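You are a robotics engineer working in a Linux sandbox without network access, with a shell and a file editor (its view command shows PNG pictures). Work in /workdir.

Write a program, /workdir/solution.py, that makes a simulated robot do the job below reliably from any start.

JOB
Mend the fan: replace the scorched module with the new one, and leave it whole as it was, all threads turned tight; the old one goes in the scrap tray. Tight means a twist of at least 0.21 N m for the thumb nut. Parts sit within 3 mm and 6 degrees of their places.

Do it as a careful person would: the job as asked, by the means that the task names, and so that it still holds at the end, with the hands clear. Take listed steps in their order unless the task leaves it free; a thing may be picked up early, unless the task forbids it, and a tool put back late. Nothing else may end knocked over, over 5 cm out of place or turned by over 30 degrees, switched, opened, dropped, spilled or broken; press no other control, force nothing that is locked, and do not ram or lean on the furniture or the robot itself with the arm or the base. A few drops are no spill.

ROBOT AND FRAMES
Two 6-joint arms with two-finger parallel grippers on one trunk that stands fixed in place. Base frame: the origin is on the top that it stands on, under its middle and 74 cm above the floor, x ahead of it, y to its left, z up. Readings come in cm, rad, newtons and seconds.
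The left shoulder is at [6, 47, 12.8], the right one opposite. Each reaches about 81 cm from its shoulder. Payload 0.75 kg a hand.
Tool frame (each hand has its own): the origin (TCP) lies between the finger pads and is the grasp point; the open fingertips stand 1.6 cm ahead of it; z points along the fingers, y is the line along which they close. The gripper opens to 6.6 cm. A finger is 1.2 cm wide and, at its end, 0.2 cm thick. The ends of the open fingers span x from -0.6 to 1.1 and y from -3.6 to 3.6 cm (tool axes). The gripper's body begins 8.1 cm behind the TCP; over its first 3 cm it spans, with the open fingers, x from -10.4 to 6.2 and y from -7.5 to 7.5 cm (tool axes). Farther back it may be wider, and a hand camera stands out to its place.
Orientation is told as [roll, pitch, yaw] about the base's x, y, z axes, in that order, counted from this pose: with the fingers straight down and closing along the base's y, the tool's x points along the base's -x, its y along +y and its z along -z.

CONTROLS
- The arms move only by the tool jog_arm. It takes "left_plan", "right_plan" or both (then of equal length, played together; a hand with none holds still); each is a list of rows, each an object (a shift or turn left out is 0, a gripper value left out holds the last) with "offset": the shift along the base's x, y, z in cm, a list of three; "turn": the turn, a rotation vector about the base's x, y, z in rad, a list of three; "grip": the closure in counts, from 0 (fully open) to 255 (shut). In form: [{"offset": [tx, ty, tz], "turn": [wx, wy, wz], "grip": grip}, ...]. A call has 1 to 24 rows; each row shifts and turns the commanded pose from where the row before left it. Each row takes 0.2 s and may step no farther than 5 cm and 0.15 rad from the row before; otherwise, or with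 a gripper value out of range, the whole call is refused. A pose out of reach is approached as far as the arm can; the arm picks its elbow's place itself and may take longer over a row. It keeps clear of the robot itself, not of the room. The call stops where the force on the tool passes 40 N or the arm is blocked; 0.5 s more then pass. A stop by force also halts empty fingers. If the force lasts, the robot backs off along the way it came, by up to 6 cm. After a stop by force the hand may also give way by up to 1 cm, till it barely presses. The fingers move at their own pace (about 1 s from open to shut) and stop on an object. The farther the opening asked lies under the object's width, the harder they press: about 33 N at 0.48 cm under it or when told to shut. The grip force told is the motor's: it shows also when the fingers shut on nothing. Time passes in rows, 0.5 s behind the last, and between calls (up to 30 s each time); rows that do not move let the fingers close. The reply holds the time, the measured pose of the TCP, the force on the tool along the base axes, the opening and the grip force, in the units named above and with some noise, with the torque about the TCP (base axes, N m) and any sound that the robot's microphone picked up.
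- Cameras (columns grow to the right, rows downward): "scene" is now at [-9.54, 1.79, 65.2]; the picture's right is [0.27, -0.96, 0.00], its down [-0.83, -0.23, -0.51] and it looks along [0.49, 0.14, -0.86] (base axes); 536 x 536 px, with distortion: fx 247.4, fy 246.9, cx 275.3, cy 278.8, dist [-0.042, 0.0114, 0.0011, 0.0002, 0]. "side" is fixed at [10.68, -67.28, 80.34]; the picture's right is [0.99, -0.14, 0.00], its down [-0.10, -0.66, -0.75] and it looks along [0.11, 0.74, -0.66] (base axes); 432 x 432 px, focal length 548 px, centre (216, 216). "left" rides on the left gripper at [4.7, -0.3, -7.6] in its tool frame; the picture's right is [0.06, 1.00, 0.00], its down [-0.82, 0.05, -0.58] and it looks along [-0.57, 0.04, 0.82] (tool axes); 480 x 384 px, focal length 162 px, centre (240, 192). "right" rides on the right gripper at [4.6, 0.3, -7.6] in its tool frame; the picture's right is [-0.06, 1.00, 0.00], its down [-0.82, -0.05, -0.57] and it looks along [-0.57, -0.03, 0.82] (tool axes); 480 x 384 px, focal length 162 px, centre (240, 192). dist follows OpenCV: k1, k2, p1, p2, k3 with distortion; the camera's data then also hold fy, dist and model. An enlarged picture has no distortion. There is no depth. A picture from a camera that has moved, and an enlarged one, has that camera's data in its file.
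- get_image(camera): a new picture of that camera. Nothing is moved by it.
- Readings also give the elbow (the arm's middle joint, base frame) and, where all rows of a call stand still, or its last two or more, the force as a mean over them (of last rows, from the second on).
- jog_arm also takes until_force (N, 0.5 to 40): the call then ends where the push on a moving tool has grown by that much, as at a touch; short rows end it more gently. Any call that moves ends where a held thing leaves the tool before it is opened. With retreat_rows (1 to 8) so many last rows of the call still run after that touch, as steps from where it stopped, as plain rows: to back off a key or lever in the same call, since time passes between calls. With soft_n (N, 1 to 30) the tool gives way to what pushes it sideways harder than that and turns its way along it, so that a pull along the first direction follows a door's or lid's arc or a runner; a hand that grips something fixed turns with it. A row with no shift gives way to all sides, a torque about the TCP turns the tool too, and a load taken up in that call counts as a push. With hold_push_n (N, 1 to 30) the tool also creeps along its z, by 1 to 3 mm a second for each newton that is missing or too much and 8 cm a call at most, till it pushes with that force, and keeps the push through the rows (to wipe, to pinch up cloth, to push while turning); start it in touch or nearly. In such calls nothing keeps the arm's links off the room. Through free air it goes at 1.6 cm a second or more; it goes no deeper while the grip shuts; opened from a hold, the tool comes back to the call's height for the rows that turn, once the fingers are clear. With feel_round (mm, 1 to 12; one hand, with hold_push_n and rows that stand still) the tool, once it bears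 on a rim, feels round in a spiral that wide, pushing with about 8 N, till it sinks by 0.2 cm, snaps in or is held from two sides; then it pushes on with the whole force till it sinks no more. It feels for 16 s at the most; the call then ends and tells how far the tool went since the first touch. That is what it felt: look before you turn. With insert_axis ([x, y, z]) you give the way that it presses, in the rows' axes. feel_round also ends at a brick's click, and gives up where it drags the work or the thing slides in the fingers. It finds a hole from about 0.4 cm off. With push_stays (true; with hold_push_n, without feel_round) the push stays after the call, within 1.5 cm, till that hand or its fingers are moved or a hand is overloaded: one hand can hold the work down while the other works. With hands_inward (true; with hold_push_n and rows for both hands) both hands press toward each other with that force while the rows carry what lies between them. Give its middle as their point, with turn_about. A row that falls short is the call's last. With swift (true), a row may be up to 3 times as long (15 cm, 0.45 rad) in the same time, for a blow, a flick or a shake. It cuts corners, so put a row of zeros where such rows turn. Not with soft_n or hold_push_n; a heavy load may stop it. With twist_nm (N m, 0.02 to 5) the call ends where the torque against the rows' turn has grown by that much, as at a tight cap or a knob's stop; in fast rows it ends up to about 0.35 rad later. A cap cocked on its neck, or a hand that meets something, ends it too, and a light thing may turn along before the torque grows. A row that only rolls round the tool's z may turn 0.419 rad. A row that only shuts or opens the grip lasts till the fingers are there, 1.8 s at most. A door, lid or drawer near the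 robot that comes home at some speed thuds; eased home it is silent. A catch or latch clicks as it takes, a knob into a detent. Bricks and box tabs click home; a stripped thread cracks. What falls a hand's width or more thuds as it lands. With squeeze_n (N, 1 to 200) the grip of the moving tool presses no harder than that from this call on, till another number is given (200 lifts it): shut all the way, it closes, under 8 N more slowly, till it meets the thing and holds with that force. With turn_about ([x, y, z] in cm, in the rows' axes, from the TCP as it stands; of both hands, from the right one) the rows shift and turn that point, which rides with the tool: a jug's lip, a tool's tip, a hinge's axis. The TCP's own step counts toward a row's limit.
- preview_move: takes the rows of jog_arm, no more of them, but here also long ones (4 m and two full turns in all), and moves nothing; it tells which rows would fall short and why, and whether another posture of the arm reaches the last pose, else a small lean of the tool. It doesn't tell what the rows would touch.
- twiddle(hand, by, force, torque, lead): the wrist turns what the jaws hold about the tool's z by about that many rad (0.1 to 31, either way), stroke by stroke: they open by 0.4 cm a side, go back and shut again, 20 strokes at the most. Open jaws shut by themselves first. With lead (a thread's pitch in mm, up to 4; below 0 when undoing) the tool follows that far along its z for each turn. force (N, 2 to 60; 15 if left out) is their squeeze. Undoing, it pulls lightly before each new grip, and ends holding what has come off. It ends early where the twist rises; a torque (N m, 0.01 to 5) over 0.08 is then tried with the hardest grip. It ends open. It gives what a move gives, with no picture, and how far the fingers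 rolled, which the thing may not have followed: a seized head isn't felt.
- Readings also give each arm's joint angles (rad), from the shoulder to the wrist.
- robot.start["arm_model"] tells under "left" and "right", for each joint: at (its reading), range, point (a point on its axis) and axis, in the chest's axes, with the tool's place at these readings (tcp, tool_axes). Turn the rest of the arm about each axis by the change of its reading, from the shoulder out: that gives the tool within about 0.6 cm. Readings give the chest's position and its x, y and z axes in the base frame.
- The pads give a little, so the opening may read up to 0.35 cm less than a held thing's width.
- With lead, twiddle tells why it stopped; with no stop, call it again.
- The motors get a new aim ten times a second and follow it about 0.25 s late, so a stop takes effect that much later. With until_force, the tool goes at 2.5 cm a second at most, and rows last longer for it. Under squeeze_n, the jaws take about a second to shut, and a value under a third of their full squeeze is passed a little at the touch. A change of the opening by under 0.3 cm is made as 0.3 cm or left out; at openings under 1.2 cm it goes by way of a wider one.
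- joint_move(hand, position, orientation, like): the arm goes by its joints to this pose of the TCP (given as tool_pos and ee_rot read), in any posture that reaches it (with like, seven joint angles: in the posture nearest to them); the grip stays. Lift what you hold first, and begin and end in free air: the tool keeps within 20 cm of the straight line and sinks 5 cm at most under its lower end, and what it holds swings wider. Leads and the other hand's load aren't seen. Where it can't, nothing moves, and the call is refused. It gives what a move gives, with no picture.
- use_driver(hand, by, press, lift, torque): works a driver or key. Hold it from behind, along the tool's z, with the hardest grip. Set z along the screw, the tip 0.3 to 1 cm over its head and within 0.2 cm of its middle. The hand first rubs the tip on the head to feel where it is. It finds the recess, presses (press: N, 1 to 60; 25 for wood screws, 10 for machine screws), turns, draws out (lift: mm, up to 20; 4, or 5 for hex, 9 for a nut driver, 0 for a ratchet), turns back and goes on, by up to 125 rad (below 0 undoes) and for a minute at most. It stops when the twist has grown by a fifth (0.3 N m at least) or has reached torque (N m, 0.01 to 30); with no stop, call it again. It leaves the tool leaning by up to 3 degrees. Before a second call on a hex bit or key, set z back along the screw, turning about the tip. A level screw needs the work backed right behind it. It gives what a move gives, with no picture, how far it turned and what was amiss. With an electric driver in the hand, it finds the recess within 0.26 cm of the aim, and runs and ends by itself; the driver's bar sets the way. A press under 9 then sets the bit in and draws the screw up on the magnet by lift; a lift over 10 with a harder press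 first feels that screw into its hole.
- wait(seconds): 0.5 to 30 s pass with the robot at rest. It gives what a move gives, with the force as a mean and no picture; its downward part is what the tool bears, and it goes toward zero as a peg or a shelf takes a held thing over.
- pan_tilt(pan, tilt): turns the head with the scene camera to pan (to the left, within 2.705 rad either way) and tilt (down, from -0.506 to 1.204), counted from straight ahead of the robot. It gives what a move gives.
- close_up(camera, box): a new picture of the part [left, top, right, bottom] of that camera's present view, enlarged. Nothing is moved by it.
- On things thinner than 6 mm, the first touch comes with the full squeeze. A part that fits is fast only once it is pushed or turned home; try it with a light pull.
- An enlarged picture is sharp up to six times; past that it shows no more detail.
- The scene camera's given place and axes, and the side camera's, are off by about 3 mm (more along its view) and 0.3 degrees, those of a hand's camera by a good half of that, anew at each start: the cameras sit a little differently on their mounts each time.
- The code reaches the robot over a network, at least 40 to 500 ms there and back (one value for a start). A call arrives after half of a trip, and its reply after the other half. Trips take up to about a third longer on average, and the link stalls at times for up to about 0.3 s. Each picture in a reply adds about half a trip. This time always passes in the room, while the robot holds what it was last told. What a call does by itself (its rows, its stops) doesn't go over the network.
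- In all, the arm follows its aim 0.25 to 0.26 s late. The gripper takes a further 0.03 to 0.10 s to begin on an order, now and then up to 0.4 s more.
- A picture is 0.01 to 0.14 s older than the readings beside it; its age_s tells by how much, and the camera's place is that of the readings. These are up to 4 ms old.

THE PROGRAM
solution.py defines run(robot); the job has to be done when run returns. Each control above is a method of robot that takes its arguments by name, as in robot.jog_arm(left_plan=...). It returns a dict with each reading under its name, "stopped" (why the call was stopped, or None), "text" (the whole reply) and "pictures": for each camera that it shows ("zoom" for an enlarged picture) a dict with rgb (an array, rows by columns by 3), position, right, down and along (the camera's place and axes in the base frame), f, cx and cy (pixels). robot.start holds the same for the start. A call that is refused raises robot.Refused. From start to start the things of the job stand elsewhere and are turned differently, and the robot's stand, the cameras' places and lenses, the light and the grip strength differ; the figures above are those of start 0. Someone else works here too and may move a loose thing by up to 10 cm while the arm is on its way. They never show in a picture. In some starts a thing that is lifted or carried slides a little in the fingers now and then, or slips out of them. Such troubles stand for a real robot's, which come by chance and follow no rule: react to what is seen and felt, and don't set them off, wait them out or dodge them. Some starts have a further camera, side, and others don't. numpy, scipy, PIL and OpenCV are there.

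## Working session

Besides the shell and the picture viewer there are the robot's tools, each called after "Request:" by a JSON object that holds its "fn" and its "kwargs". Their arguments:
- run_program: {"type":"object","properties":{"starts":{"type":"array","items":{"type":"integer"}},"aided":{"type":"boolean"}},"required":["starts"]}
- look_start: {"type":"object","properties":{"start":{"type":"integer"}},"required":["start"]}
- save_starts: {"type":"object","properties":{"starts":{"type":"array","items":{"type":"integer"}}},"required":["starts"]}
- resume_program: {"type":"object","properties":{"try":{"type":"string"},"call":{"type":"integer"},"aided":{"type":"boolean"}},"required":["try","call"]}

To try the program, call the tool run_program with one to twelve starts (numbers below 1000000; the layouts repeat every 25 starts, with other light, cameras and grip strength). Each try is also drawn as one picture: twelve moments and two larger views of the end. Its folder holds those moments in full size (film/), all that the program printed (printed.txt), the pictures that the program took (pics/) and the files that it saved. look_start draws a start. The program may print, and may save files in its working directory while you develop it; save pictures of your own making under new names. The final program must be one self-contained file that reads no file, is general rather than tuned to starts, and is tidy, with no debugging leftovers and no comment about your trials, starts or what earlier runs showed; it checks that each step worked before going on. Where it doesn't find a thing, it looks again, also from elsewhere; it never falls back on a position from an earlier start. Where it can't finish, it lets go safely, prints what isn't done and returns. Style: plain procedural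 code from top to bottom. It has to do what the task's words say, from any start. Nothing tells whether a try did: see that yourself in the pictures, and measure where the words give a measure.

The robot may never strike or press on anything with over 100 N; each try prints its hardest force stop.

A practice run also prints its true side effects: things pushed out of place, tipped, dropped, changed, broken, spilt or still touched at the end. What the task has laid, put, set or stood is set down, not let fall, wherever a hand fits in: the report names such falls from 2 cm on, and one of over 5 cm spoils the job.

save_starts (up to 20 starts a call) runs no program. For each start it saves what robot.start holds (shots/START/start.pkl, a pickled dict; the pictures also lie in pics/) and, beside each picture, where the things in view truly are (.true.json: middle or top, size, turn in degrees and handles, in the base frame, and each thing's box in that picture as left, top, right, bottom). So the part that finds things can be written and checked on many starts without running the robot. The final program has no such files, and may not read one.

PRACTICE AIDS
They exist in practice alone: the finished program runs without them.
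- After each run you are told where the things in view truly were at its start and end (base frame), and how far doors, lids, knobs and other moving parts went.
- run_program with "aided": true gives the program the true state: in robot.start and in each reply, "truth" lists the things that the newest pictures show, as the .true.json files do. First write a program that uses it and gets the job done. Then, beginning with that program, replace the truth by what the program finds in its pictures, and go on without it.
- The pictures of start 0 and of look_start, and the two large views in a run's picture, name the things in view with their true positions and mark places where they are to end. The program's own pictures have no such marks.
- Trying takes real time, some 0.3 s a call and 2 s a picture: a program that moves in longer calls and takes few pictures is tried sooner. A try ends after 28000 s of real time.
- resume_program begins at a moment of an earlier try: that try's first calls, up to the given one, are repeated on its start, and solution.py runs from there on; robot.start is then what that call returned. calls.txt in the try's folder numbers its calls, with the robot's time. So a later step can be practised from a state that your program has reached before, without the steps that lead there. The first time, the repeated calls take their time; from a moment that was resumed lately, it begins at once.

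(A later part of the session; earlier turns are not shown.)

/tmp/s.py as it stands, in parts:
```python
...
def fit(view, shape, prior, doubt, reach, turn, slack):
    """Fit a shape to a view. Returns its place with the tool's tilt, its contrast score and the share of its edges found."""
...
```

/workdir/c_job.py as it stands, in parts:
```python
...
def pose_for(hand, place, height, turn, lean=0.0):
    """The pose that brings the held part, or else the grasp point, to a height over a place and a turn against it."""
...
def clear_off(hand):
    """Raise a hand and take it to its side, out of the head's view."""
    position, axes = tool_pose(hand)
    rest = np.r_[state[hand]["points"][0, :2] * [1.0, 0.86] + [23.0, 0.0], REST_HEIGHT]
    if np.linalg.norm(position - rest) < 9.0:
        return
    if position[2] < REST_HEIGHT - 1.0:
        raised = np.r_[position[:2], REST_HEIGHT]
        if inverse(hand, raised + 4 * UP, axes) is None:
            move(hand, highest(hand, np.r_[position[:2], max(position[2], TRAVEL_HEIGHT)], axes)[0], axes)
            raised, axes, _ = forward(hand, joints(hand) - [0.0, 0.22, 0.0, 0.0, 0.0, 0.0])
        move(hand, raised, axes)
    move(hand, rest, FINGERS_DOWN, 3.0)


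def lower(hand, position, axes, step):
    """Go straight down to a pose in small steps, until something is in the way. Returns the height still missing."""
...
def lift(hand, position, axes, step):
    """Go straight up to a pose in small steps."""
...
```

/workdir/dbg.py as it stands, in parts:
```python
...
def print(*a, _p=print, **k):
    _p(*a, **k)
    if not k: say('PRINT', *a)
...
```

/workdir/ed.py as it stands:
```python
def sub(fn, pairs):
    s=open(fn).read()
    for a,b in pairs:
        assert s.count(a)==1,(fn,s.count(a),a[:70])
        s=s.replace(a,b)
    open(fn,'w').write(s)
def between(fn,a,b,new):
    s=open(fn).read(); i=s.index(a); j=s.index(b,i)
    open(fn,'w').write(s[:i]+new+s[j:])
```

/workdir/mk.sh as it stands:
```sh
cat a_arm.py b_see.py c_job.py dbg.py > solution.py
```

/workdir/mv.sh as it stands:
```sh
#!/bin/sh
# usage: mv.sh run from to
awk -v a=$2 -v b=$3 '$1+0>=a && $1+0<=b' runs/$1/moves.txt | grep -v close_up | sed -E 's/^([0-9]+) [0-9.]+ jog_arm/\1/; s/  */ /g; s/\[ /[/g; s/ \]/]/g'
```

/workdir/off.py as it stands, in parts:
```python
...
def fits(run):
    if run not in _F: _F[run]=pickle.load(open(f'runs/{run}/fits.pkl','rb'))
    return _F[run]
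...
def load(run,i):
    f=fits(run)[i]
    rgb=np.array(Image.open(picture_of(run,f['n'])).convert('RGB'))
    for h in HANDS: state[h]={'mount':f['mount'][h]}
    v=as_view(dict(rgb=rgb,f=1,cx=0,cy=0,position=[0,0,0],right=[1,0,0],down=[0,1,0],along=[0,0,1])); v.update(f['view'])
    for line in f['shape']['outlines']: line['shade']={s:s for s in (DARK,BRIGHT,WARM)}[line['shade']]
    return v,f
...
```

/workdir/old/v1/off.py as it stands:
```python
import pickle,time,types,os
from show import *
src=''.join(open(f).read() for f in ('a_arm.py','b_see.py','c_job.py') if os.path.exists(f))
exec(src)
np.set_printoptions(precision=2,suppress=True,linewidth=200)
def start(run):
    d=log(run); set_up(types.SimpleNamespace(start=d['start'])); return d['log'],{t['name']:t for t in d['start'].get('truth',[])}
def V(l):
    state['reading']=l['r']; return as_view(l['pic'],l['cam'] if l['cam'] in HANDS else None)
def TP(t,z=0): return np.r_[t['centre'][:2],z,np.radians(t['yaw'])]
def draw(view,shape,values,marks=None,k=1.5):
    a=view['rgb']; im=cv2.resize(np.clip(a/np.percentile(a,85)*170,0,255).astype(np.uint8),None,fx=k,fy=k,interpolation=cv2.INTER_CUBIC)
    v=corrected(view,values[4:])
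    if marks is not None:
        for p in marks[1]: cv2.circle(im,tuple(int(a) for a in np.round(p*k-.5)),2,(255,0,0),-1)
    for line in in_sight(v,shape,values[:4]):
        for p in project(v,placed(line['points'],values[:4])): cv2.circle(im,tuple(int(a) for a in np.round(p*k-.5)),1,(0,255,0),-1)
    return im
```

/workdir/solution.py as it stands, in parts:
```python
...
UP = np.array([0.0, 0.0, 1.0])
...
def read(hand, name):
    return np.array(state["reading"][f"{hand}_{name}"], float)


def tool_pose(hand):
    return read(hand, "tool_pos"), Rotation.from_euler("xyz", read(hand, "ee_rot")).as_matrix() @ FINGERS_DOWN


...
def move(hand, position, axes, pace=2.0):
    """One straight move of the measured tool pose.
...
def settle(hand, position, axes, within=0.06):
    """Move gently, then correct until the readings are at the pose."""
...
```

```bash
cd /workdir && sed -n 1,26p runs/039_start1079/trace.txt | cut -c1-190; ./mv.sh 039_start1079 74 88; ./mv.sh 039_start1129 74 88
```

```text
   8   14.7  search scene [18. 17.] 30.0
   8   14.7  guess fan [32.58 -0.15  0.    3.84] 
  11   16.8  search scene [18. 17.] 30.0
  14   19.1  search scene [ 22. -15.] 30.0
  14   19.1  guess new module [ 31.6  -13.93   0.     0.  ] 
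  17   21.2  search scene [18. 17.] 30.0
  17   21.2  guess scrap tray [27.9  22.7   0.    1.68] 
  17   21.2  > calibrate fan
  23   38.9   fit#0 2 at [ 0.25 -0.08  0.07] d(mm) [ 2.47 -0.81  0.73] dyaw -0.1 tilt [0. 0.] sc 0.94 sh 1.00
  32   46.6   fit#1 4 at [33.03 -0.12 -0.19] d(mm) [ 4.52  0.31 -1.94] dyaw -1.2 tilt [0.73 0.56] sc 0.98 sh 0.85
  41   59.0   fit#2 4 at [33.02 -0.13 -0.15] d(mm) [-0.1  -0.14  0.45] dyaw 0.4 tilt [ 0.4  -0.29] sc 1.00 sh 0.93
  48   71.9   fit#3 4 at [33.02 -0.19 -0.19] d(mm) [ 0.01 -0.6  -0.43] dyaw -0.2 tilt [0.05 0.07] sc 0.93 sh 0.82
  57   84.6   fit#4 4 at [33.05 -0.11 -0.19] d(mm) [0.31 0.79 0.01] dyaw -0.3 tilt [ 0.06 -0.13] sc 0.96 sh 0.96
  57   84.6  < calibrate wrist [ 0.88 -0.6   0.26] mount [2.46 1.24 0.61] [ 0.15  0.15 -0.  ]
  57   84.6  > shift_fan thumb nut
  64   91.1   fit#5 4 at [33.01 -0.16 -0.21] d(mm) [-0.41 -0.46 -0.14] dyaw 0.0 tilt [0.08 0.06] sc 0.96 sh 0.94
  71   97.3   fit#6 4 at [33.05 -0.15 -0.2 ] d(mm) [0.37 0.09 0.1 ] dyaw -0.1 tilt [0.11 0.02] sc 0.99 sh 0.95
  78  103.7   < grasp thumb nut w 2.96 tcp [33.07 -0.12 13.06] F [-2.4 -4.6 -0.5] Tz 0.04 foot=[32.8, 0.0, 6.1]/-140.0 nut=[32.8, 0.0, 12.0]/-140.0
  85  109.6   < lift side [-0.7  1.3] tcp [33.    0.01 13.78] F [  4.9   8.5 -11.3] Tz -0.03
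  86  111.2   STOP jog_arm stopped in row 5 (right hand): the force on the tool passed its limit at 40 N (the readings are from after the stop); the commanded pose is now the me
  86  111.2  PRINT Trouble: stopped in row 5 (right hand): the force on the tool passed its limit at 40 N (the readings are from after the stop); the commanded pose is now the measured one
  86  111.2  > recover
  89  113.7   < lower left 1.51 side [-0.2 -0.4] tcp [32.89 -0.4  13.09] F [ -7.4 -12.2  -8.8] Tz 0.03
  98  122.9   < lift side [-0.4  0.4] tcp [32.87 -0.32 17.66] F [ -8.  -13.8  -6.7] Tz -0.01
  98  122.9  < recover foot=[32.6, -0.4, 6.1]/-140.0 head=[31.5, 1.0, 9.0]/-140.0 nut=[32.6, -0.4, 12.0]/-140.0 new=[32.2, -13.6, 1.7]/-92.0 sco=[32.6, -0.4, 6.5]/-140.0
  98  122.9  > calibrate fan
74 1 d [0.2 0.09 0.66] p [33.03 -0.12 13.34] q6 0.003 F [-9.8 -15. -3.7] Tz 0.02 w 4.6
75 1 d [-0.03 -0.11 -0.6] p [33.15 -0.06 12.93] q6 0.002 F [2.3 3.6 3.7] Tz -0.06 w 4.6
76 1 d [-0.24 0.09 0.64] p [33.08 -0.25 13.07] q6 -0.002 F [-6.3 -11. -3.8] Tz 0.02 w 4.6
77 1 d [-0.07 0.3 0.09] p [33. -0.09 13.05] q6 0.007 F [-3.5 -5.9 -1.3] Tz -0.01 w 4.6
78 1 d [0 0 0] p [33.07 -0.12 13.06] q6 0.007 F [-2.4 -4.6 -0.5] Tz 0.04 w 2.96
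79 1 d [-0.07 -0.12 0.27] p [32.97 -0.16 13.1] q6 0.007 F [-9.7 -18. -9.] Tz -0.01 w 2.96
80 1 d [0.14 -0.06 1.48] p [32.99 -0.16 13.39] q6 0.007 F [-3.4 -5.9 -12.3] Tz 0.0 w 2.96
81 1 d [0.07 0.02 0.4] p [33.1 -0.16 13.47] q6 0.007 F [-1.9 -2.8 -12.1] Tz 0.01 w 2.96
82 1 d [-0.16 0.07 0.39] p [32.94 -0.04 13.67] q6 0.007 F [6.9 13. -7.2] Tz -0.01 w 2.96
83 1 d [0.2 -0.22 -0.23] p [33.16 -0.18 13.32] q6 0.007 F [12.7 22.9 -4.3] Tz -0.03 w 2.96
84 1 d [-0.19 0.15 0.82] p [33.01 -0.18 13.53] q6 0.007 F [6.3 12.1 -10.] Tz -0.01 w 2.96
85 1 d [0.12 0.18 0.35] p [33. 0.01 13.78] q6 0.007 F [4.9 8.5 -11.3] Tz -0.03 w 2.96
86 24 d [-1.44 -2.65 -0.52] p [32.91 -0.37 13.08] q6 0.0 F [-8.9 -17. -7.] Tz 0.08 w 2.96
87 1 d [0 0 0] p [29.12 40.55 31.71] q6 0.269 F [0.2 -0.4 1.2] Tz 0.01 w 6.6
88 1 d [-0.12 -0.22 -0.66] p [32.93 -0.35 13.07] q6 0.0 F [7. 11.2 10.9] Tz 0.04 w 2.96
74 1 d [0.12 0.08 -0.38] p [32.95 0.57 13.6] q6 -0.014 F [12.5 -19.2 4.4] Tz -0.01 w 4.6
75 1 d [0 0 0] p [33.01 0.58 13.56] q6 -0.017 F [12.2 -20. 4.4] Tz 0.03 w 2.97
76 1 d [0.04 -0.06 -0.29] p [32.9 0.78 13.71] q6 -0.017 F [-10.2 15.2 -4.4] Tz 0.01 w 2.97
77 1 d [0.1 -0.18 0.4] p [33.03 0.58 14.1] q6 -0.016 F [-11.9 18.9 -13.2] Tz 0.02 w 2.97
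78 1 d [-0.07 0.07 1.34] p [33.05 0.56 14.15] q6 -0.016 F [1.4 -2.9 -9.2] Tz -0.02 w 2.97
79 1 d [-0.05 0.03 0.21] p [33.03 0.57 14.21] q6 -0.016 F [-3.1 4.7 -13.6] Tz 0.01 w 2.97
80 1 d [-0.05 0.06 -0.27] p [33.05 0.53 14.2] q6 -0.017 F [9.8 -14.6 -3.9] Tz -0.01 w 2.97
81 1 d [-0.04 0.06 0.16] p [33.04 0.55 14.16] q6 -0.017 F [8.8 -15.1 -4.7] Tz 0.01 w 2.97
82 1 d [-0.04 0.04 0.2] p [32.9 0.63 13.62] q6 -0.017 F [18.2 -29.4 -2.5] Tz 0.0 w 2.97
83 1 d [0.4 -0.09 0.84] p [33.02 0.42 14.11] q6 -0.014 F [4.5 -6.7 -12.6] Tz -0.01 w 2.97
84 1 d [-0.11 0.31 0.23] p [33.05 0.48 14.08] q6 -0.014 F [19.8 -30.6 -5.8] Tz 0.05 w 2.97
85 1 d [-0.05 0.12 0.27] p [32.99 0.6 13.87] q6 -0.014 F [-1.2 2.4 -3.6] Tz -0.01 w 2.97
86 1 d [-0.04 0.07 -0.67] p [32.95 0.58 13.6] q6 -0.014 F [6.2 -10.8 9.] Tz 0.0 w 2.97
87 1 d [0.05 -0.09 0.9] p [32.95 0.58 13.61] q6 -0.014 F [0.9 0.3 -1.1] Tz 0.02 w 2.97
88 1 d [0 0 0] p [32.95 0.58 13.61] q6 -0.014 F [-0.1 0.9 -4.2] Tz -0.01 w 4.58
```

```bash
cd /workdir && sed -n 105,175p runs/039_start1066/trace.txt | sed -E 's/(sco|nut)=\S+ \S+ \S+//g' | cut -c1-200
```

```text
 378  460.8   fit#32 2 at [-1.02 13.51  0.16] d(mm) [ 3.3  -0.42 -0.54] dyaw 0.2 tilt [ 0.07 -0.25] sc 0.97 sh 1.00
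 385  466.9   fit#33 2 at [-0.92 13.5   0.16] d(mm) [ 1.02 -0.08 -0.03] dyaw 0.1 tilt [ 0.28 -0.44] sc 0.93 sh 1.00
 391  472.4   < lower left 0.20 side [-0.54 -1.97] tcp [-0.97 13.3   3.01] F [-1.6 -3.7 -0.3] Tz 0.0
 392  474.1   < grasp new module w 4.28 tcp [-1.06 13.25  3.04] F [ 0.5 -0.2 -0.3] Tz 0.08 foot=[11.3, 24.2, 6.1]/-164.0 
 397  478.2   < lift side [-1.04  0.53] tcp [-1.02 13.55  5.12] F [-2.  -8.6 -2.7] Tz -0.02
 397  478.2  < take foot=[11.3, 24.2, 6.1]/-164.0 head=[29.4, 52.7, 2.2]/15.0  new=[0.1, 13.9, 3.8]/-135.0 
 397  478.2  > put_on_stud
 403  486.8   fit#34 1 at [-0.24  0.06 -1.46] d(mm) [-2.39  0.57 -0.05] dyaw 0.3 tilt [0.01 0.1 ] sc 0.99 sh 1.00
 404  486.8   fit#35 1 at [10.01 23.75  0.14] d(mm) [-0.77  0.32 -0.42] dyaw -0.3 tilt [-0.  0.] sc 1.00 sh 0.85
 411  492.8   fit#36 1 at [-0.24  0.06 -1.46] d(mm) [ 0.01  0.03 -0.04] dyaw 0.1 tilt [0.01 0.1 ] sc 0.99 sh 1.00
 412  492.8   fit#37 1 at [ 9.79 23.7   0.13] d(mm) [-2.17 -0.48 -0.14] dyaw 0.2 tilt [-0.  0.] sc 1.00 sh 1.00
 423  502.6   < lower left 0.90 side [ 0.04 -0.49] tcp [ 9.55 23.64 13.89] F [-1.   7.7  0.5] Tz -0.03
 424  503.4   < lift side [-0.36 -2.99] tcp [ 9.51 23.39 14.7 ] F [-0.7 -1.4 -6.8] Tz -0.02
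 431  508.5   fit#38 1 at [-0.24  0.06 -1.46] d(mm) [-0.    0.02  0.01] dyaw -0.0 tilt [0.02 0.12] sc 0.99 sh 1.00
 432  508.5   fit#39 1 at [ 9.78 23.75  0.16] d(mm) [-0.09  0.42  0.26] dyaw -0.1 tilt [-0.  0.] sc 1.00 sh 1.00
 443  518.3   < lower left 0.86 side [ 0.15 -1.03] tcp [ 9.55 23.63 13.88] F [-1.5  5.6  1.5] Tz -0.06
 444  519.2   < lift side [-0.35 -2.33] tcp [ 9.5  23.5  14.61] F [ 0.7 -2.1 -6.5] Tz 0.06
 451  524.1   fit#40 1 at [-0.24  0.06 -1.46] d(mm) [ 0.  0. -0.] dyaw -0.0 tilt [0.03 0.1 ] sc 0.99 sh 1.00
 452  524.1   fit#41 1 at [ 9.79 23.7   0.13] d(mm) [ 0.06 -0.5  -0.22] dyaw 0.0 tilt [-0.  0.] sc 1.00 sh 0.97
 457  528.9   < lower left 0.81 side [ 1.19 -1.07] tcp [ 9.76 23.75 13.81] F [ 0.3 -1.2 -3.5] Tz 0.0
 458  529.7   < lift side [-0.71 -1.97] tcp [ 9.57 23.66 14.78] F [ 1.2 -1.2 -6.8] Tz 0.04
 464  533.9   fit#42 1 at [-0.24  0.06 -1.46] d(mm) [ 0.01 -0.01  0.  ] dyaw 0.0 tilt [0.03 0.08] sc 0.99 sh 1.00
 465  533.9   fit#43 1 at [ 9.78 23.72  0.17] d(mm) [-0.06  0.28  0.39] dyaw -0.0 tilt [-0.  0.] sc 1.00 sh 1.00
 475  542.7   < lower left 0.87 side [-0.16 -0.43] tcp [ 9.42 23.84 13.9 ] F [0.7 3.7 5. ] Tz -0.01
 476  543.6   < lift side [-0.06 -0.53] tcp [ 9.43 23.83 14.52] F [ 0.  -1.5 -6.5] Tz 0.0
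 478  544.4   fit#44 1 at [-0.24  0.06 -1.46] d(mm) [-0.    0.02 -0.02] dyaw -0.0 tilt [0.04 0.11] sc 0.99 sh 1.00
 479  544.4   fit#45 1 at [ 9.78 23.72  0.16] d(mm) [ 0.04 -0.01 -0.16] dyaw 0.0 tilt [-0.  0.] sc 1.00 sh 0.98
 489  553.3   < lower left 0.87 side [-0.29 -1.8 ] tcp [ 9.31 23.53 13.89] F [ 0.  -0.3  4.5] Tz -0.06
 490  554.1   < lift side [ 1.31 -0.5 ] tcp [ 9.47 23.66 14.59] F [-0.3 -1.5 -6.2] Tz 0.06
 492  554.9   fit#46 1 at [-0.24  0.06 -1.46] d(mm) [ 0.   -0.01  0.03] dyaw -0.0 tilt [0.05 0.05] sc 0.99 sh 1.00
 493  554.9   fit#47 1 at [ 9.8  23.72  0.15] d(mm) [ 0.15 -0.   -0.05] dyaw -0.0 tilt [-0.  0.] sc 1.00 sh 1.00
 503  563.9   < lower left 0.87 side [-0.15 -0.06] tcp [ 9.44 23.53 13.88] F [0.4 3.2 5.5] Tz -0.04
 504  564.7   < lift side [-0.95 -1.86] tcp [ 9.36 23.35 14.68] F [ 0.3 -1.6 -6.5] Tz 0.0
 507  566.3   fit#48 1 at [-0.24  0.06 -1.46] d(mm) [-0.   -0.   -0.01] dyaw -0.0 tilt [0.05 0.06] sc 0.99 sh 1.00
 508  566.3   fit#49 1 at [ 9.79 23.7   0.12] d(mm) [-0.1  -0.21 -0.3 ] dyaw -0.0 tilt [-0.  0.] sc 1.00 sh 1.00
 519  576.1   < lower left 0.78 side [0.76 0.15] tcp [ 9.72 23.53 13.76] F [2.  1.9 3.3] Tz -0.04
 520  576.9   < lift side [-2.04 -2.65] tcp [ 9.44 23.25 14.61] F [ 0.  -2.  -5.9] Tz 0.03
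 526  581.1   fit#50 1 at [-0.24  0.06 -1.46] d(mm) [0. 0. 0.] dyaw -0.0 tilt [0.06 0.06] sc 0.99 sh 1.00
 527  581.1   fit#51 1 at [ 9.69 23.6   0.17] d(mm) [-1.01 -1.07  0.46] dyaw 0.1 tilt [-0.  0.] sc 1.00 sh 1.00
 540  592.6   < lower left -0.05 side [-0.33  0.19] tcp [ 9.61 23.6  12.98] F [1.  1.  2.3] Tz 0.0
 549  600.0   < lower left 0.09 side [-0.63  0.49] tcp [ 9.58 23.63  9.52] F [-0.2 -1.4  5.1] Tz 0.02
 558  607.8   < lower left 0.87 side [ 0.27 -0.41] tcp [ 9.67 23.54  7.9 ] F [0.6 4.5 2.2] Tz 0.03
 562  611.2   < lift side [1.1 0.3] tcp [ 9.66 23.56 10.51] F [ 0.9 -0.2 -6.5] Tz 0.07
 563  611.2    fit#52 1 at [ 9.73 23.55  6.43] d(mm) [ 0.4  -0.42  0.67] dyaw -1.0 tilt [-0.  0.] sc 0.97 sh 0.94
 563  611.2   < lies_at True
 563  611.2  < put_on_stud foot=[10.9, 24.0, 6.1]/-164.0 head=[29.4, 52.7, 2.2]/15.0  new=[10.9, 24.0, 6.5]/-165.0 
 563  611.2  > take fan head
 570  627.1   fit#53 2 at [29.09 54.01 -0.03] d(mm) [ 2.06 -3.62 -1.17] dyaw -0.6 tilt [ 0.09 -0.08] sc 1.00 sh 1.00
 573  631.9   fit#54 2 at [29.04 54.3   0.05] d(mm) [-0.54  2.87  0.81] dyaw 0.1 tilt [ 0.21 -0.12] sc 0.99 sh 1.00
 580  638.1   fit#55 2 at [28.98 54.4  -0.01] d(mm) [-0.64  0.99 -0.58] dyaw -0.2 tilt [ 0.05 -0.07] sc 0.99 sh 0.97
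 584  642.4   < grasp fan head w 5.35 tcp [28.95 54.49  4.07] F [ 1.8  0.5 -2.4] Tz 0.03 foot=[10.9, 24.0, 6.1]/-164.0 
 587  644.9   < lift side [-0.66  0.  ] tcp [28.91 54.4   5.44] F [ 1.5 -0.6 -9.8] Tz -0.01
 587  644.9  < take foot=[10.9, 24.0, 6.1]/-164.0 head=[29.2, 52.7, 3.6]/15.0  new=[10.9, 24.0, 6.5]/-165.0 
 587  644.9  > put_on_stud
 593  655.8   fit#56 2 at [-0.08  0.04 -3.99] d(mm) [-0.79  0.43  0.42] dyaw -0.1 tilt [ 0.   -0.21] sc 0.95 sh 0.94
 594  655.8   fit#57 2 at [ 9.65 23.56  0.69] d(mm) [-0.43 -0.32  5.23] dyaw -0.4 tilt [-0.  0.] sc 1.00 sh 0.79
 597  658.4   fit#58 2 at [-0.09  0.05 -3.99] d(mm) [-0.06  0.07  0.02] dyaw 0.1 tilt [ 0.   -0.21] sc 0.95 sh 0.94
 598  658.4   fit#59 2 at [ 9.7  23.38  0.54] d(mm) [ 0.58 -1.79 -1.48] dyaw 0.3 tilt [0. 0.] sc 1.00 sh 0.85
 612  670.6   < lower left 0.36 side [-0.22 -1.37] tcp [ 9.66 23.15 16.29] F [ 1.6 -5.6  2.4] Tz -0.01
 620  677.2   < lower left 0.06 side [ 0.98 -0.17] tcp [ 9.78 23.27 12.99] F [-0.8  0.   3.4] Tz 0.04
 633  688.0   < lower left 0.43 side [ 0.38 -2.27] tcp [ 9.72 23.06 10.96] F [-0.6  1.1 -0.8] Tz -0.06
 637  691.4   < lift side [0.3 0.5] tcp [ 9.79 23.06 13.58] F [ 0.8 -0.8 -6. ] Tz 0.03
 638  691.4    fit#60 2 at [ 9.63 23.06  6.89] d(mm) [-0.72 -3.23 -4.54] dyaw -0.4 tilt [ 0.01 -0.01] sc 0.96 sh 0.96
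 638  691.4   < lies_at False
 638  691.4  PRINT Trouble: the fan head does not sit on the stud
 638  691.4  > recover
 645  697.6   < lift side [ 0.8 -0.3] tcp [ 9.87 23.03 18.44] F [ 0.3 -1.  -6.2] Tz -0.02
 646  698.5   > locate fan head
 648  699.5    fit#61 2 at [ 9.59 23.07  6.85] d(mm) [-1.18 -3.1  -4.95] dyaw -1.2 tilt [ 0.1  -0.29] sc 0.83 sh 0.86
 648  699.5   < locate foot=[10.8, 23.6, 6.1]/-164.0 head=[10.4, 25.3, 9.0]/-165.0  new=[10.8, 23.6, 6.5]/-164.0 
 648  699.5  < recover foot=[10.8, 23.6, 6.1]/-164.0 head=[10.4, 25.3, 9.0]/-165.0  new=[10.8, 23.6, 6.5]/-164.0 
```

```bash
cd /workdir && cat off.py && python off.py 039_1066 57 59 && ./mv.sh 039_start1066 450 458
```

```text
import pickle,time,types,os,glob
from show import *
exec(''.join(open(f).read() for f in ('a_arm.py','b_see.py','c_job.py')))
np.set_printoptions(precision=2,suppress=True,linewidth=200)
_F={}
def fits(run):
    if run not in _F: _F[run]=pickle.load(open(f'runs/{run}/fits.pkl','rb'))
    return _F[run]
def picture_of(run,n):
    calls=[l.split() for l in open(f'runs/{run}/calls.txt')]
    calls=[c for c in calls if c and c[0].isdigit()]
    n+=len(calls)-int(open(f'runs/{run}/trace.txt').read().strip().split('\n')[-1].split()[0])
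    k=[int(c[0]) for c in calls if len(c)>3 and c[3] in('close_up','get_image')]
    files=sorted((p for p in glob.glob(f'runs/{run}/pics/*.png') if not os.path.basename(p).startswith('000_')),key=lambda p:int(os.path.basename(p).split('_')[0]))
    return files[-1-sum(c>n for c in k)]
def load(run,i):
    f=fits(run)[i]
    rgb=np.array(Image.open(picture_of(run,f['n'])).convert('RGB'))
    for h in HANDS: state[h]={'mount':f['mount'][h]}
    v=as_view(dict(rgb=rgb,f=1,cx=0,cy=0,position=[0,0,0],right=[1,0,0],down=[0,1,0],along=[0,0,1])); v.update(f['view'])
    for line in f['shape']['outlines']: line['shade']={s:s for s in (DARK,BRIGHT,WARM)}[line['shade']]
    return v,f
def refit(v,f,shape=None): return fit(v,shape or f['shape'],f['prior'],f['doubt'],*f['args'])
def draw(view,shape,values,k=1):
    a=view['rgb']; im=cv2.resize((np.clip(a/np.percentile(a,92),0,1)**.75*235).astype(np.uint8),None,fx=k,fy=k,interpolation=cv2.INTER_CUBIC)
    v=tilted(view,values[4:])
    for line in in_sight(v,shape,values):
        if line['exact']:
            for p in edges_near(v,line,values,.1)[1]: cv2.circle(im,tuple(int(a) for a in np.round(p*k-.5)),2,(255,0,0),-1)
        for p in project(v,placed(line['points'],values)): cv2.circle(im,tuple(int(a) for a in np.round(p*k-.5)),1,(0,255,0),-1)
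    return im
def show(items,n=4,again=False,scale=1):
    ims=[];lab=[]
    for run,i in items:
        v,f=load(run,i); x,sc,sh=refit(v,f) if again else (f['values'],f['score'],f['share'])
        ims.append(draw(v,f['shape'],x)); lab.append(f'{run} #{i} sc {sc:.2f} sh {sh:.2f}')
    sheet(ims,n,labels=lab,scale=scale)
if __name__=='__main__':
    import sys
    items=[]
    for a in sys.argv[1:]:
        if '_' in a: run=a.replace('_','_start')
        else: items.append((run,int(a)))
    show(items,min(4,len(items)),scale=.9)
450 1 d [0.11 -0. -0.64] p [9.49 23.68 14.38] q6 -1.457 F [-0.1 -0.5 3.8] Tz -0.06 w 4.28
453 1 d [0.23 0.4 0.47] p [9.64 23.87 14.39] q6 -1.461 F [0.3 -8.1 0.5] Tz 0.04 w 4.28
454 1 d [-0.08 -0.24 -0.65] p [9.69 23.89 14.14] q6 -1.468 F [0.6 -1.4 4.6] Tz -0.03 w 4.28
455 1 d [-0.05 -0.03 -0.23] p [9.59 23.82 13.91] q6 -1.457 F [0.7 -0.3 3.9] Tz 0.01 w 4.28
456 1 d [0.05 0.03 -0.2] p [9.62 23.8 13.9] q6 -1.464 F [-0.8 -1.2 13.5] Tz -0.02 w 4.28
457 1 d [0.06 -0.34 0.6] p [9.76 23.75 13.81] q6 -1.471 F [0.3 -1.2 -3.5] Tz 0.0 w 4.28
458 1 d [-0.1 -0.04 1.28] p [9.57 23.66 14.78] q6 -1.456 F [1.2 -1.2 -6.8] Tz 0.04 w 4.28
```

View /workdir/v/m.png

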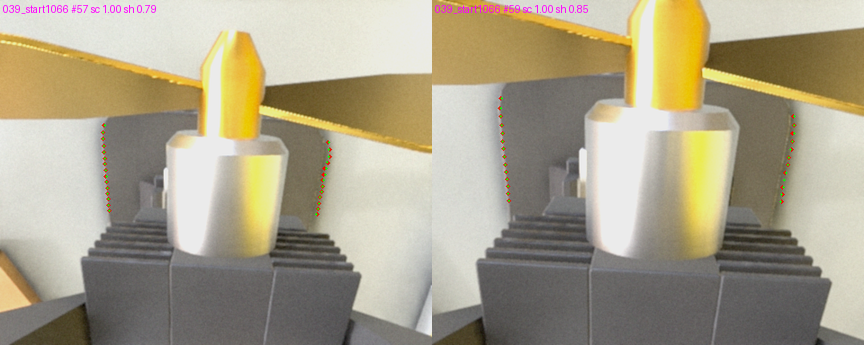

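```bash
cd /workdir && cat > t13.py <<'EOF'
from off import *
rows=[]
for run in sorted(os.path.basename(r) for r in glob.glob('runs/03[789]_start*')):
    F=fits(run)
    idx=[i for i,f in enumerate(F) if f['view'].get('held') and f['view']['held']['name']=='fan head' and f['view']['hand'] and abs(f['prior'][2])<1.5 and len(f['shape']['outlines'])==2 and len(f['shape']['blocks'])==4]
    if not idx: continue
    i0=idx[0]; seq=[i for i in idx if i<=i0+2]
    # reference: module on the stud just before (same camera, no cover)
    ref=[f for f in F[:i0] if len(f['shape']['outlines'])==1 and 5.5<f['prior'][2]<7.2][-1]['values']
    after=[f for f in F[i0:] if 6.2<f['prior'][2]<8 and len(f['shape']['outlines'])==2][0]['values']
    out=[]
    for dz in (0.5,0.03):
        prior=F[seq[0]]['prior'].copy()
        for i in seq:
            v,f=load(run,i); d=f['doubt'].copy(); d[2]=dz
            x,sc,sh=fit(v,f['shape'],prior,d,*f['args']); prior=np.r_[x[:4],0,0]
        way=v['tool'][:2,0]
        e=(x-ref)[:2]; e2=(x-after)[:2]
        out+= [e@way, e@[-way[1],way[0]], e2@way, e2@[-way[1],way[0]], x[2]-F[seq[0]]['prior'][2], sh]
    rows.append(out); print(run,np.array(out))
print(np.sqrt((np.array(rows)**2).mean(0)), np.array(rows).mean(0))
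EOF
python t13.py
```

```text
037_start1031 [ 0.1  -0.03  0.11 -0.04  0.13  0.96  0.09 -0.02  0.1  -0.02  0.04  0.89]
037_start1032 [ 0.07 -0.02  0.03 -0.03  0.07  1.    0.11 -0.02  0.07 -0.03  0.03  1.  ]
037_start1033 [-0.01 -0.01  0.06 -0.02  0.1   1.    0.05 -0.01  0.12 -0.02  0.04  1.  ]
037_start1034 [0.03 0.1  0.07 0.01 0.09 1.   0.08 0.1  0.12 0.01 0.03 1.  ]
037_start1035 [0.06 0.08 0.03 0.01 0.12 1.   0.12 0.09 0.09 0.02 0.04 1.  ]
037_start1036 [-0.03 -0.1   0.21  0.04 -0.14  1.   -0.1  -0.11  0.15  0.02 -0.04  0.96]
037_start1037 [-0.   -0.01  0.06 -0.02  0.17  1.    0.12  0.    0.18 -0.    0.04  0.81]
037_start1038 [ 0.05 -0.06  0.06  0.01  0.08  1.    0.09 -0.05  0.1   0.01  0.02  1.  ]
037_start1039 [ 0.07 -0.05  0.1   0.04  0.18  1.    0.16 -0.03  0.2   0.06  0.04  0.63]
037_start1040 [ 0.08 -0.04  0.01  0.04 -0.1   1.    0.02 -0.05 -0.05  0.03 -0.04  1.  ]
038_start1041 [ 0.    0.15  0.06 -0.04 -0.11  1.   -0.06  0.16  0.01 -0.04 -0.03  1.  ]
038_start1042 [ 0.07 -0.01  0.08  0.06  0.22  1.    0.22  0.02  0.23  0.08  0.03  0.48]
038_start1043 [ 0.08  0.03  0.05 -0.    0.06  1.    0.11  0.03  0.08 -0.    0.02  1.  ]
038_start1044 [0.04 0.03 0.06 0.04 0.16 1.   0.15 0.04 0.16 0.05 0.04 0.85]
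038_start1045 [ 0.06  0.02  0.1  -0.08  0.07  0.96  0.11  0.03  0.15 -0.08  0.03  0.96]
038_start1046 [-0.02 -0.02  0.03  0.04  0.16  1.    0.06 -0.01  0.11  0.05  0.04  0.89]
038_start1047 [ 0.12  0.05  0.02 -0.01  0.17  1.    0.24  0.06  0.14  0.    0.04  0.75]
038_start1048 [ 0.05  0.2   0.15 -0.07  0.    1.    0.06  0.2   0.16 -0.07 -0.    1.  ]
038_start1049 [ 0.12 -0.09  0.07  0.03  0.09  1.    0.1  -0.09  0.05  0.04  0.03  1.  ]
038_start1050 [ 0.08 -0.16  0.13  0.03  0.13  1.    0.16 -0.15  0.21  0.04  0.04  1.  ]
038_start1051 [ 0.07 -0.03  0.07 -0.08  0.02  1.    0.09 -0.03  0.09 -0.08 -0.01  1.  ]
038_start1052 [-0.06 -0.07 -0.02 -0.02 -0.09  1.   -0.08 -0.07 -0.04 -0.03 -0.04  1.  ]
039_start1053 [-0.06 -0.    0.05  0.04  0.2   1.    0.06  0.01  0.18  0.05  0.03  0.64]
039_start1054 [ 0.02  0.09  0.02 -0.02 -0.    1.    0.02  0.09  0.02 -0.02 -0.01  1.  ]
039_start1055 [ 0.02 -0.04  0.1   0.01  0.18  1.    0.11 -0.03  0.19  0.03  0.04  0.7 ]
039_start1061 [ 0.08 -0.08  0.09 -0.   -0.28  1.    0.08 -0.16  0.08 -0.08  0.01  0.73]
039_start1066 [-0.15  0.08  0.29 -0.17  0.38  0.85  0.19  0.16  0.63 -0.08  0.01  0.59]
039_start1072 [ 0.01 -0.03 -0.02 -0.03  0.17  1.    0.12 -0.02  0.09 -0.02  0.04  0.85]
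039_start1074 [-0.07 -0.08  0.04  0.1  -0.22  1.   -0.12 -0.11 -0.01  0.07 -0.01  0.61]
039_start1079 [-0.06  0.08  0.26  0.06 -0.14  0.94 -0.04  0.08  0.28  0.07 -0.04  0.91]
039_start1085 [-0.01 -0.06  0.04  0.02  0.05  1.    0.04 -0.06  0.09  0.02  0.01  1.  ]
039_start1099 [ 0.07 -0.09  0.08  0.03 -0.04  1.    0.06 -0.09  0.07  0.03 -0.02  1.  ]
039_start1104 [ 0.07  0.01 -0.04  0.01 -0.04  1.    0.06  0.01 -0.04  0.01 -0.02  1.  ]
039_start1129 [ 0.05 -0.02  0.1   0.18 -0.09  1.    0.01 -0.03  0.06  0.18 -0.04  1.  ]
[0.07 0.07 0.1  0.06 0.15 0.99 0.11 0.08 0.17 0.05 0.03 0.9 ] [ 0.03 -0.    0.08  0.    0.05  0.99  0.07 -0.    0.12  0.01  0.01  0.89]
```

```bash
cd /workdir && python - <<'EOF'
from ed import *
sub('c_job.py',[("""    position, axes = tool_pose(hand)
    turn = read(hand, "ee_rot")[2] - fan["place"][3]
    lift(hand, position + 0.8 * UP, axes, 0.4)
    position, axes = pose_for(hand, goal, nut["seat"], turn)
    move(hand, position + 0.8 * UP, axes, 0.12)
    fan["place"] = goal
    settle(hand, position + 0.8 * UP, axes, 0.2)
    lower(hand, position - 1.0 * UP, axes, 0.25)
""","""    start, turn = fan["place"], read(hand, "ee_rot")[2] - fan["place"][3]
    for share, height in ((0.25, 1.4), (0.6, 1.0), (1.0, 0.8)):
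        fan["place"] = start + share * (goal - start) * [1.0, 1.0, 0.0, 1.0]
        position, axes = pose_for(hand, fan["place"], nut["seat"], turn)
        move(hand, position + height * UP, axes, 0.12)
    lower(hand, position - 1.0 * UP, axes, 0.25)
""")])
EOF
sh mk.sh && cat >> solution.py <<'EOF'
def bring(*a): pass
def screw_down(*a): pass
def inspect(*a): pass
EOF
```

```text
(no output)
```

Request:
{"fn": "run_program", "kwargs": {"starts": [1079,1129,1154,1179,1204,1229,1254,1279], "aided": true}}

```text
start 1079: the program ran to its end; ended at 174 s after 128 calls; force stops 0; side effects: none; picture: runs/040_start1079/film.png
truly, at the start (base frame, cm): stove fan foot middle [32.8, 0.0, 6.1], turned -140.0 degrees; new module middle [32.2, -13.6, 1.7], turned -92.0 degrees; stove fan head middle [31.7, 1.3, 9.0], turned -140.0 degrees; thumb nut middle [32.8, 0.0, 12.0], turned -140.0 degrees; scorched module middle [32.8, 0.0, 6.5], turned -140.0 degrees; scrap top [28.5, 23.5, 0.4], turned -83.0 degrees; module rest middle [32.2, -13.6, 0.7], turned -92.0 degrees; scrap tray middle [28.5, 23.5, 1.1], turned -83.0 degrees; stove fan leaflet middle [60.5, 13.9, 13.3], turned -92.0 degrees; green swivel arm middle [35.0, 44.5, 1.2], turned 0.0 degrees
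truly, at the end (base frame, cm): stove fan foot middle [30.9, -3.3, 6.1], turned -141.0 degrees; new module middle [32.2, -13.6, 1.7], turned -92.0 degrees; stove fan head middle [29.8, -1.9, 9.0], turned -141.0 degrees; thumb nut middle [30.9, -3.3, 12.0], turned -141.0 degrees; scorched module middle [30.9, -3.3, 6.5], turned -141.0 degrees; scrap top [28.5, 23.5, 0.4], turned -83.0 degrees; green swivel arm middle [35.0, 44.5, 1.2], turned 0.0 degrees; blue swivel arm middle [35.0, 53.5, 1.2], turned 0.0 degrees; scrap tray middle [28.5, 23.5, 1.1], turned -83.0 degrees; tower knob middle [21.3, 57.6, 1.2], turned -90.0 degrees; dog biscuit middle [21.9, 64.0, 0.8], turned -90.0 degrees; module rest middle [32.2, -13.6, 0.7], turned -92.0 degrees

start 1129: the program ran to its end; ended at 157 s after 115 calls; force stops 0; side effects: none; picture: runs/040_start1129/film.png
truly, at the start (base frame, cm): stove fan foot middle [32.8, 0.0, 6.1], turned -140.0 degrees; new module middle [32.2, -13.6, 1.7], turned -92.0 degrees; stove fan head middle [31.7, 1.3, 9.0], turned -140.0 degrees; thumb nut middle [32.8, 0.0, 12.0], turned -140.0 degrees; scorched module middle [32.8, 0.0, 6.5], turned -140.0 degrees; scrap top [28.5, 23.5, 0.4], turned -83.0 degrees; module rest middle [32.2, -13.6, 0.7], turned -92.0 degrees; scrap tray middle [28.5, 23.5, 1.1], turned -83.0 degrees; stove fan leaflet middle [60.5, 13.9, 13.3], turned -92.0 degrees; green swivel arm middle [35.0, 44.5, 1.2], turned 0.0 degrees
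truly, at the end (base frame, cm): stove fan foot middle [30.9, 3.3, 6.1], turned -140.0 degrees; new module middle [32.2, -13.6, 1.7], turned -92.0 degrees; stove fan head middle [29.8, 4.7, 9.0], turned -140.0 degrees; thumb nut middle [30.9, 3.3, 12.0], turned -140.0 degrees; scorched module middle [30.9, 3.3, 6.5], turned -140.0 degrees; scrap top [28.5, 23.5, 0.4], turned -83.0 degrees; green swivel arm middle [35.0, 44.5, 1.2], turned 0.0 degrees; blue swivel arm middle [35.0, 53.5, 1.2], turned 0.0 degrees; tower knob middle [21.3, 57.6, 1.2], turned -90.0 degrees; scrap tray middle [28.5, 23.5, 1.1], turned -83.0 degrees; dog biscuit middle [21.9, 64.0, 0.8], turned -90.0 degrees; module rest middle [32.2, -13.6, 0.7], turned -92.0 degrees

start 1154: the program ran to its end; ended at 168 s after 121 calls; force stops 0; side effects: none; picture: runs/040_start1154/film.png
truly, at the start (base frame, cm): stove fan foot middle [32.8, 0.0, 6.1], turned -140.0 degrees; new module middle [32.2, -13.6, 1.7], turned -92.0 degrees; stove fan head middle [31.7, 1.3, 9.0], turned -140.0 degrees; thumb nut middle [32.8, 0.0, 12.0], turned -140.0 degrees; scrap top [28.5, 23.5, 0.4], turned -83.0 degrees; scrap tray middle [28.5, 23.5, 1.1], turned -83.0 degrees; module rest middle [32.2, -13.6, 0.7], turned -92.0 degrees; stove fan leaflet middle [60.5, 13.9, 13.3], turned -92.0 degrees; green swivel arm middle [35.0, 44.5, 1.2], turned 0.0 degrees; blue swivel arm middle [35.0, 53.5, 1.2], turned 0.0 degrees
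truly, at the end (base frame, cm): stove fan foot middle [31.0, -3.3, 6.1], turned -141.0 degrees; new module middle [32.2, -13.6, 1.7], turned -92.0 degrees; stove fan head middle [29.9, -1.9, 9.0], turned -141.0 degrees; thumb nut middle [31.0, -3.3, 12.0], turned -141.0 degrees; scorched module middle [31.0, -3.3, 6.5], turned -141.0 degrees; scrap top [28.5, 23.5, 0.4], turned -83.0 degrees; green swivel arm middle [35.0, 44.5, 1.2], turned 0.0 degrees; blue swivel arm middle [35.0, 53.5, 1.2], turned 0.0 degrees; scrap tray middle [28.5, 23.5, 1.1], turned -83.0 degrees; tower knob middle [21.3, 57.6, 1.2], turned -90.0 degrees; dog biscuit middle [21.9, 64.0, 0.8], turned -90.0 degrees; module rest middle [32.2, -13.6, 0.7], turned -92.0 degrees

start 1179: the program ran to its end; ended at 170 s after 128 calls; force stops 0; side effects: none; picture: runs/040_start1179/film.png
truly, at the start (base frame, cm): stove fan foot middle [32.8, 0.0, 6.1], turned -140.0 degrees; new module middle [32.2, -13.6, 1.7], turned -92.0 degrees; stove fan head middle [31.7, 1.3, 9.0], turned -140.0 degrees; thumb nut middle [32.8, 0.0, 12.0], turned -140.0 degrees; scorched module middle [32.8, 0.0, 6.5], turned -140.0 degrees; scrap top [28.5, 23.5, 0.4], turned -83.0 degrees; module rest middle [32.2, -13.6, 0.7], turned -92.0 degrees; scrap tray middle [28.5, 23.5, 1.1], turned -83.0 degrees; stove fan leaflet middle [60.5, 13.9, 13.3], turned -92.0 degrees; green swivel arm middle [35.0, 44.5, 1.2], turned 0.0 degrees
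truly, at the end (base frame, cm): stove fan foot middle [30.9, -3.3, 6.1], turned -140.0 degrees; new module middle [32.2, -13.6, 1.7], turned -92.0 degrees; stove fan head middle [29.8, -1.9, 9.0], turned -140.0 degrees; thumb nut middle [30.9, -3.3, 12.0], turned -140.0 degrees; scorched module middle [30.9, -3.3, 6.5], turned -140.0 degrees; scrap top [28.5, 23.5, 0.4], turned -83.0 degrees; green swivel arm middle [35.0, 44.5, 1.2], turned 0.0 degrees; blue swivel arm middle [35.0, 53.5, 1.2], turned 0.0 degrees; scrap tray middle [28.5, 23.5, 1.1], turned -83.0 degrees; tower knob middle [21.3, 57.6, 1.2], turned -90.0 degrees; dog biscuit middle [21.9, 64.0, 0.8], turned -90.0 degrees; module rest middle [32.2, -13.6, 0.7], turned -92.0 degrees

start 1204: the program ran to its end; ended at 174 s after 131 calls; force stops 0; side effects: none; picture: runs/040_start1204/film.png
truly, at the start (base frame, cm): stove fan foot middle [32.8, 0.0, 6.1], turned -140.0 degrees; new module middle [32.2, -13.6, 1.7], turned -92.0 degrees; stove fan head middle [31.7, 1.3, 9.0], turned -140.0 degrees; thumb nut middle [32.8, 0.0, 12.0], turned -140.0 degrees; scorched module middle [32.8, 0.0, 6.5], turned -140.0 degrees; scrap top [28.5, 23.5, 0.4], turned -83.0 degrees; module rest middle [32.2, -13.6, 0.7], turned -92.0 degrees; scrap tray middle [28.5, 23.5, 1.1], turned -83.0 degrees; stove fan leaflet middle [60.5, 13.9, 13.3], turned -92.0 degrees; green swivel arm middle [35.0, 44.5, 1.2], turned 0.0 degrees
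truly, at the end (base frame, cm): stove fan foot middle [31.0, -3.1, 6.1], turned -140.0 degrees; new module middle [32.2, -13.6, 1.7], turned -92.0 degrees; stove fan head middle [29.9, -1.8, 9.0], turned -140.0 degrees; thumb nut middle [31.0, -3.1, 12.0], turned -140.0 degrees; scorched module middle [31.0, -3.1, 6.5], turned -140.0 degrees; scrap top [28.5, 23.5, 0.4], turned -83.0 degrees; green swivel arm middle [35.0, 44.5, 1.2], turned 0.0 degrees; blue swivel arm middle [35.0, 53.5, 1.2], turned 0.0 degrees; scrap tray middle [28.5, 23.5, 1.1], turned -83.0 degrees; tower knob middle [21.3, 57.6, 1.2], turned -90.0 degrees; dog biscuit middle [21.9, 64.0, 0.8], turned -90.0 degrees; module rest middle [32.2, -13.6, 0.7], turned -92.0 degrees

start 1229: the program ran to its end; ended at 269 s after 195 calls; force stops 1, the hardest at 40 N; side effects: none; picture: runs/040_start1229/film.png
truly, at the start (base frame, cm): stove fan foot middle [32.8, 0.0, 6.1], turned -140.0 degrees; new module middle [32.2, -13.6, 1.7], turned -92.0 degrees; stove fan head middle [31.7, 1.3, 9.0], turned -140.0 degrees; thumb nut middle [32.8, 0.0, 12.0], turned -140.0 degrees; scorched module middle [32.8, 0.0, 6.5], turned -140.0 degrees; scrap top [28.5, 23.5, 0.4], turned -83.0 degrees; module rest middle [32.2, -13.6, 0.7], turned -92.0 degrees; scrap tray middle [28.5, 23.5, 1.1], turned -83.0 degrees; stove fan leaflet middle [60.5, 13.9, 13.3], turned -92.0 degrees; green swivel arm middle [35.0, 44.5, 1.2], turned 0.0 degrees
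truly, at the end (base frame, cm): stove fan foot middle [31.4, 2.9, 6.1], turned -140.0 degrees; new module middle [32.2, -13.6, 1.7], turned -92.0 degrees; stove fan head middle [30.3, 4.2, 9.0], turned -140.0 degrees; thumb nut middle [31.4, 2.9, 12.0], turned -140.0 degrees; scorched module middle [31.4, 2.9, 6.5], turned -140.0 degrees; scrap top [28.5, 23.5, 0.4], turned -83.0 degrees; green swivel arm middle [35.0, 44.5, 1.2], turned 0.0 degrees; blue swivel arm middle [35.0, 53.5, 1.2], turned 0.0 degrees; scrap tray middle [28.5, 23.5, 1.1], turned -83.0 degrees; tower knob middle [21.3, 57.6, 1.2], turned -90.0 degrees; dog biscuit middle [21.9, 64.0, 0.8], turned -90.0 degrees; module rest middle [32.2, -13.6, 0.7], turned -92.0 degrees
Trouble: stopped in row 4 (left hand): the force on the tool passed its limit at 40 N (the readings are from after the stop); the commanded pose is now the measured one

start 1254: the program ran to its end; ended at 194 s after 119 calls; force stops 0; side effects: none; picture: runs/040_start1254/film.png
truly, at the start (base frame, cm): stove fan foot middle [32.8, 0.0, 6.1], turned -140.0 degrees; new module middle [32.2, -13.6, 1.7], turned -92.0 degrees; stove fan head middle [31.7, 1.3, 9.0], turned -140.0 degrees; thumb nut middle [32.8, 0.0, 12.0], turned -140.0 degrees; scorched module middle [32.8, 0.0, 6.5], turned -140.0 degrees; scrap top [28.5, 23.5, 0.4], turned -83.0 degrees; module rest middle [32.2, -13.6, 0.7], turned -92.0 degrees; scrap tray middle [28.5, 23.5, 1.1], turned -83.0 degrees; stove fan leaflet middle [60.5, 13.9, 13.3], turned -92.0 degrees; green swivel arm middle [35.0, 44.5, 1.2], turned 0.0 degrees
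truly, at the end (base frame, cm): stove fan foot middle [31.0, -3.1, 6.1], turned -140.0 degrees; new module middle [32.2, -13.6, 1.7], turned -92.0 degrees; stove fan head middle [29.9, -1.8, 9.0], turned -140.0 degrees; thumb nut middle [31.0, -3.1, 12.0], turned -140.0 degrees; scorched module middle [31.0, -3.1, 6.5], turned -140.0 degrees; scrap top [28.5, 23.5, 0.4], turned -83.0 degrees; green swivel arm middle [35.0, 44.5, 1.2], turned 0.0 degrees; blue swivel arm middle [35.0, 53.5, 1.2], turned 0.0 degrees; scrap tray middle [28.5, 23.5, 1.1], turned -83.0 degrees; tower knob middle [21.3, 57.6, 1.2], turned -90.0 degrees; dog biscuit middle [21.9, 64.0, 0.8], turned -90.0 degrees; module rest middle [32.2, -13.6, 0.7], turned -92.0 degrees

start 1279: the program ran to its end; ended at 172 s after 107 calls; force stops 0; side effects: none; picture: runs/040_start1279/film.png
truly, at the start (base frame, cm): stove fan foot middle [32.8, 0.0, 6.1], turned -140.0 degrees; new module middle [32.2, -13.6, 1.7], turned -92.0 degrees; stove fan head middle [31.7, 1.3, 9.0], turned -140.0 degrees; thumb nut middle [32.8, 0.0, 12.0], turned -140.0 degrees; scrap top [28.5, 23.5, 0.4], turned -83.0 degrees; module rest middle [32.2, -13.6, 0.7], turned -92.0 degrees; scrap tray middle [28.5, 23.5, 1.1], turned -83.0 degrees; stove fan leaflet middle [60.5, 13.9, 13.3], turned -92.0 degrees; green swivel arm middle [35.0, 44.5, 1.2], turned 0.0 degrees; blue swivel arm middle [35.0, 53.5, 1.2], turned 0.0 degrees
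truly, at the end (base frame, cm): stove fan foot middle [31.0, 3.4, 6.1], turned -139.0 degrees; new module middle [32.2, -13.6, 1.7], turned -92.0 degrees; stove fan head middle [29.9, 4.8, 9.0], turned -139.0 degrees; thumb nut middle [31.0, 3.4, 12.0], turned -139.0 degrees; scorched module middle [31.0, 3.4, 6.5], turned -139.0 degrees; scrap top [28.5, 23.5, 0.4], turned -83.0 degrees; green swivel arm middle [35.0, 44.5, 1.2], turned 0.0 degrees; blue swivel arm middle [35.0, 53.5, 1.2], turned 0.0 degrees; scrap tray middle [28.5, 23.5, 1.1], turned -83.0 degrees; tower knob middle [21.3, 57.6, 1.2], turned -90.0 degrees; dog biscuit middle [21.9, 64.0, 0.8], turned -90.0 degrees; module rest middle [32.2, -13.6, 0.7], turned -92.0 degrees
```

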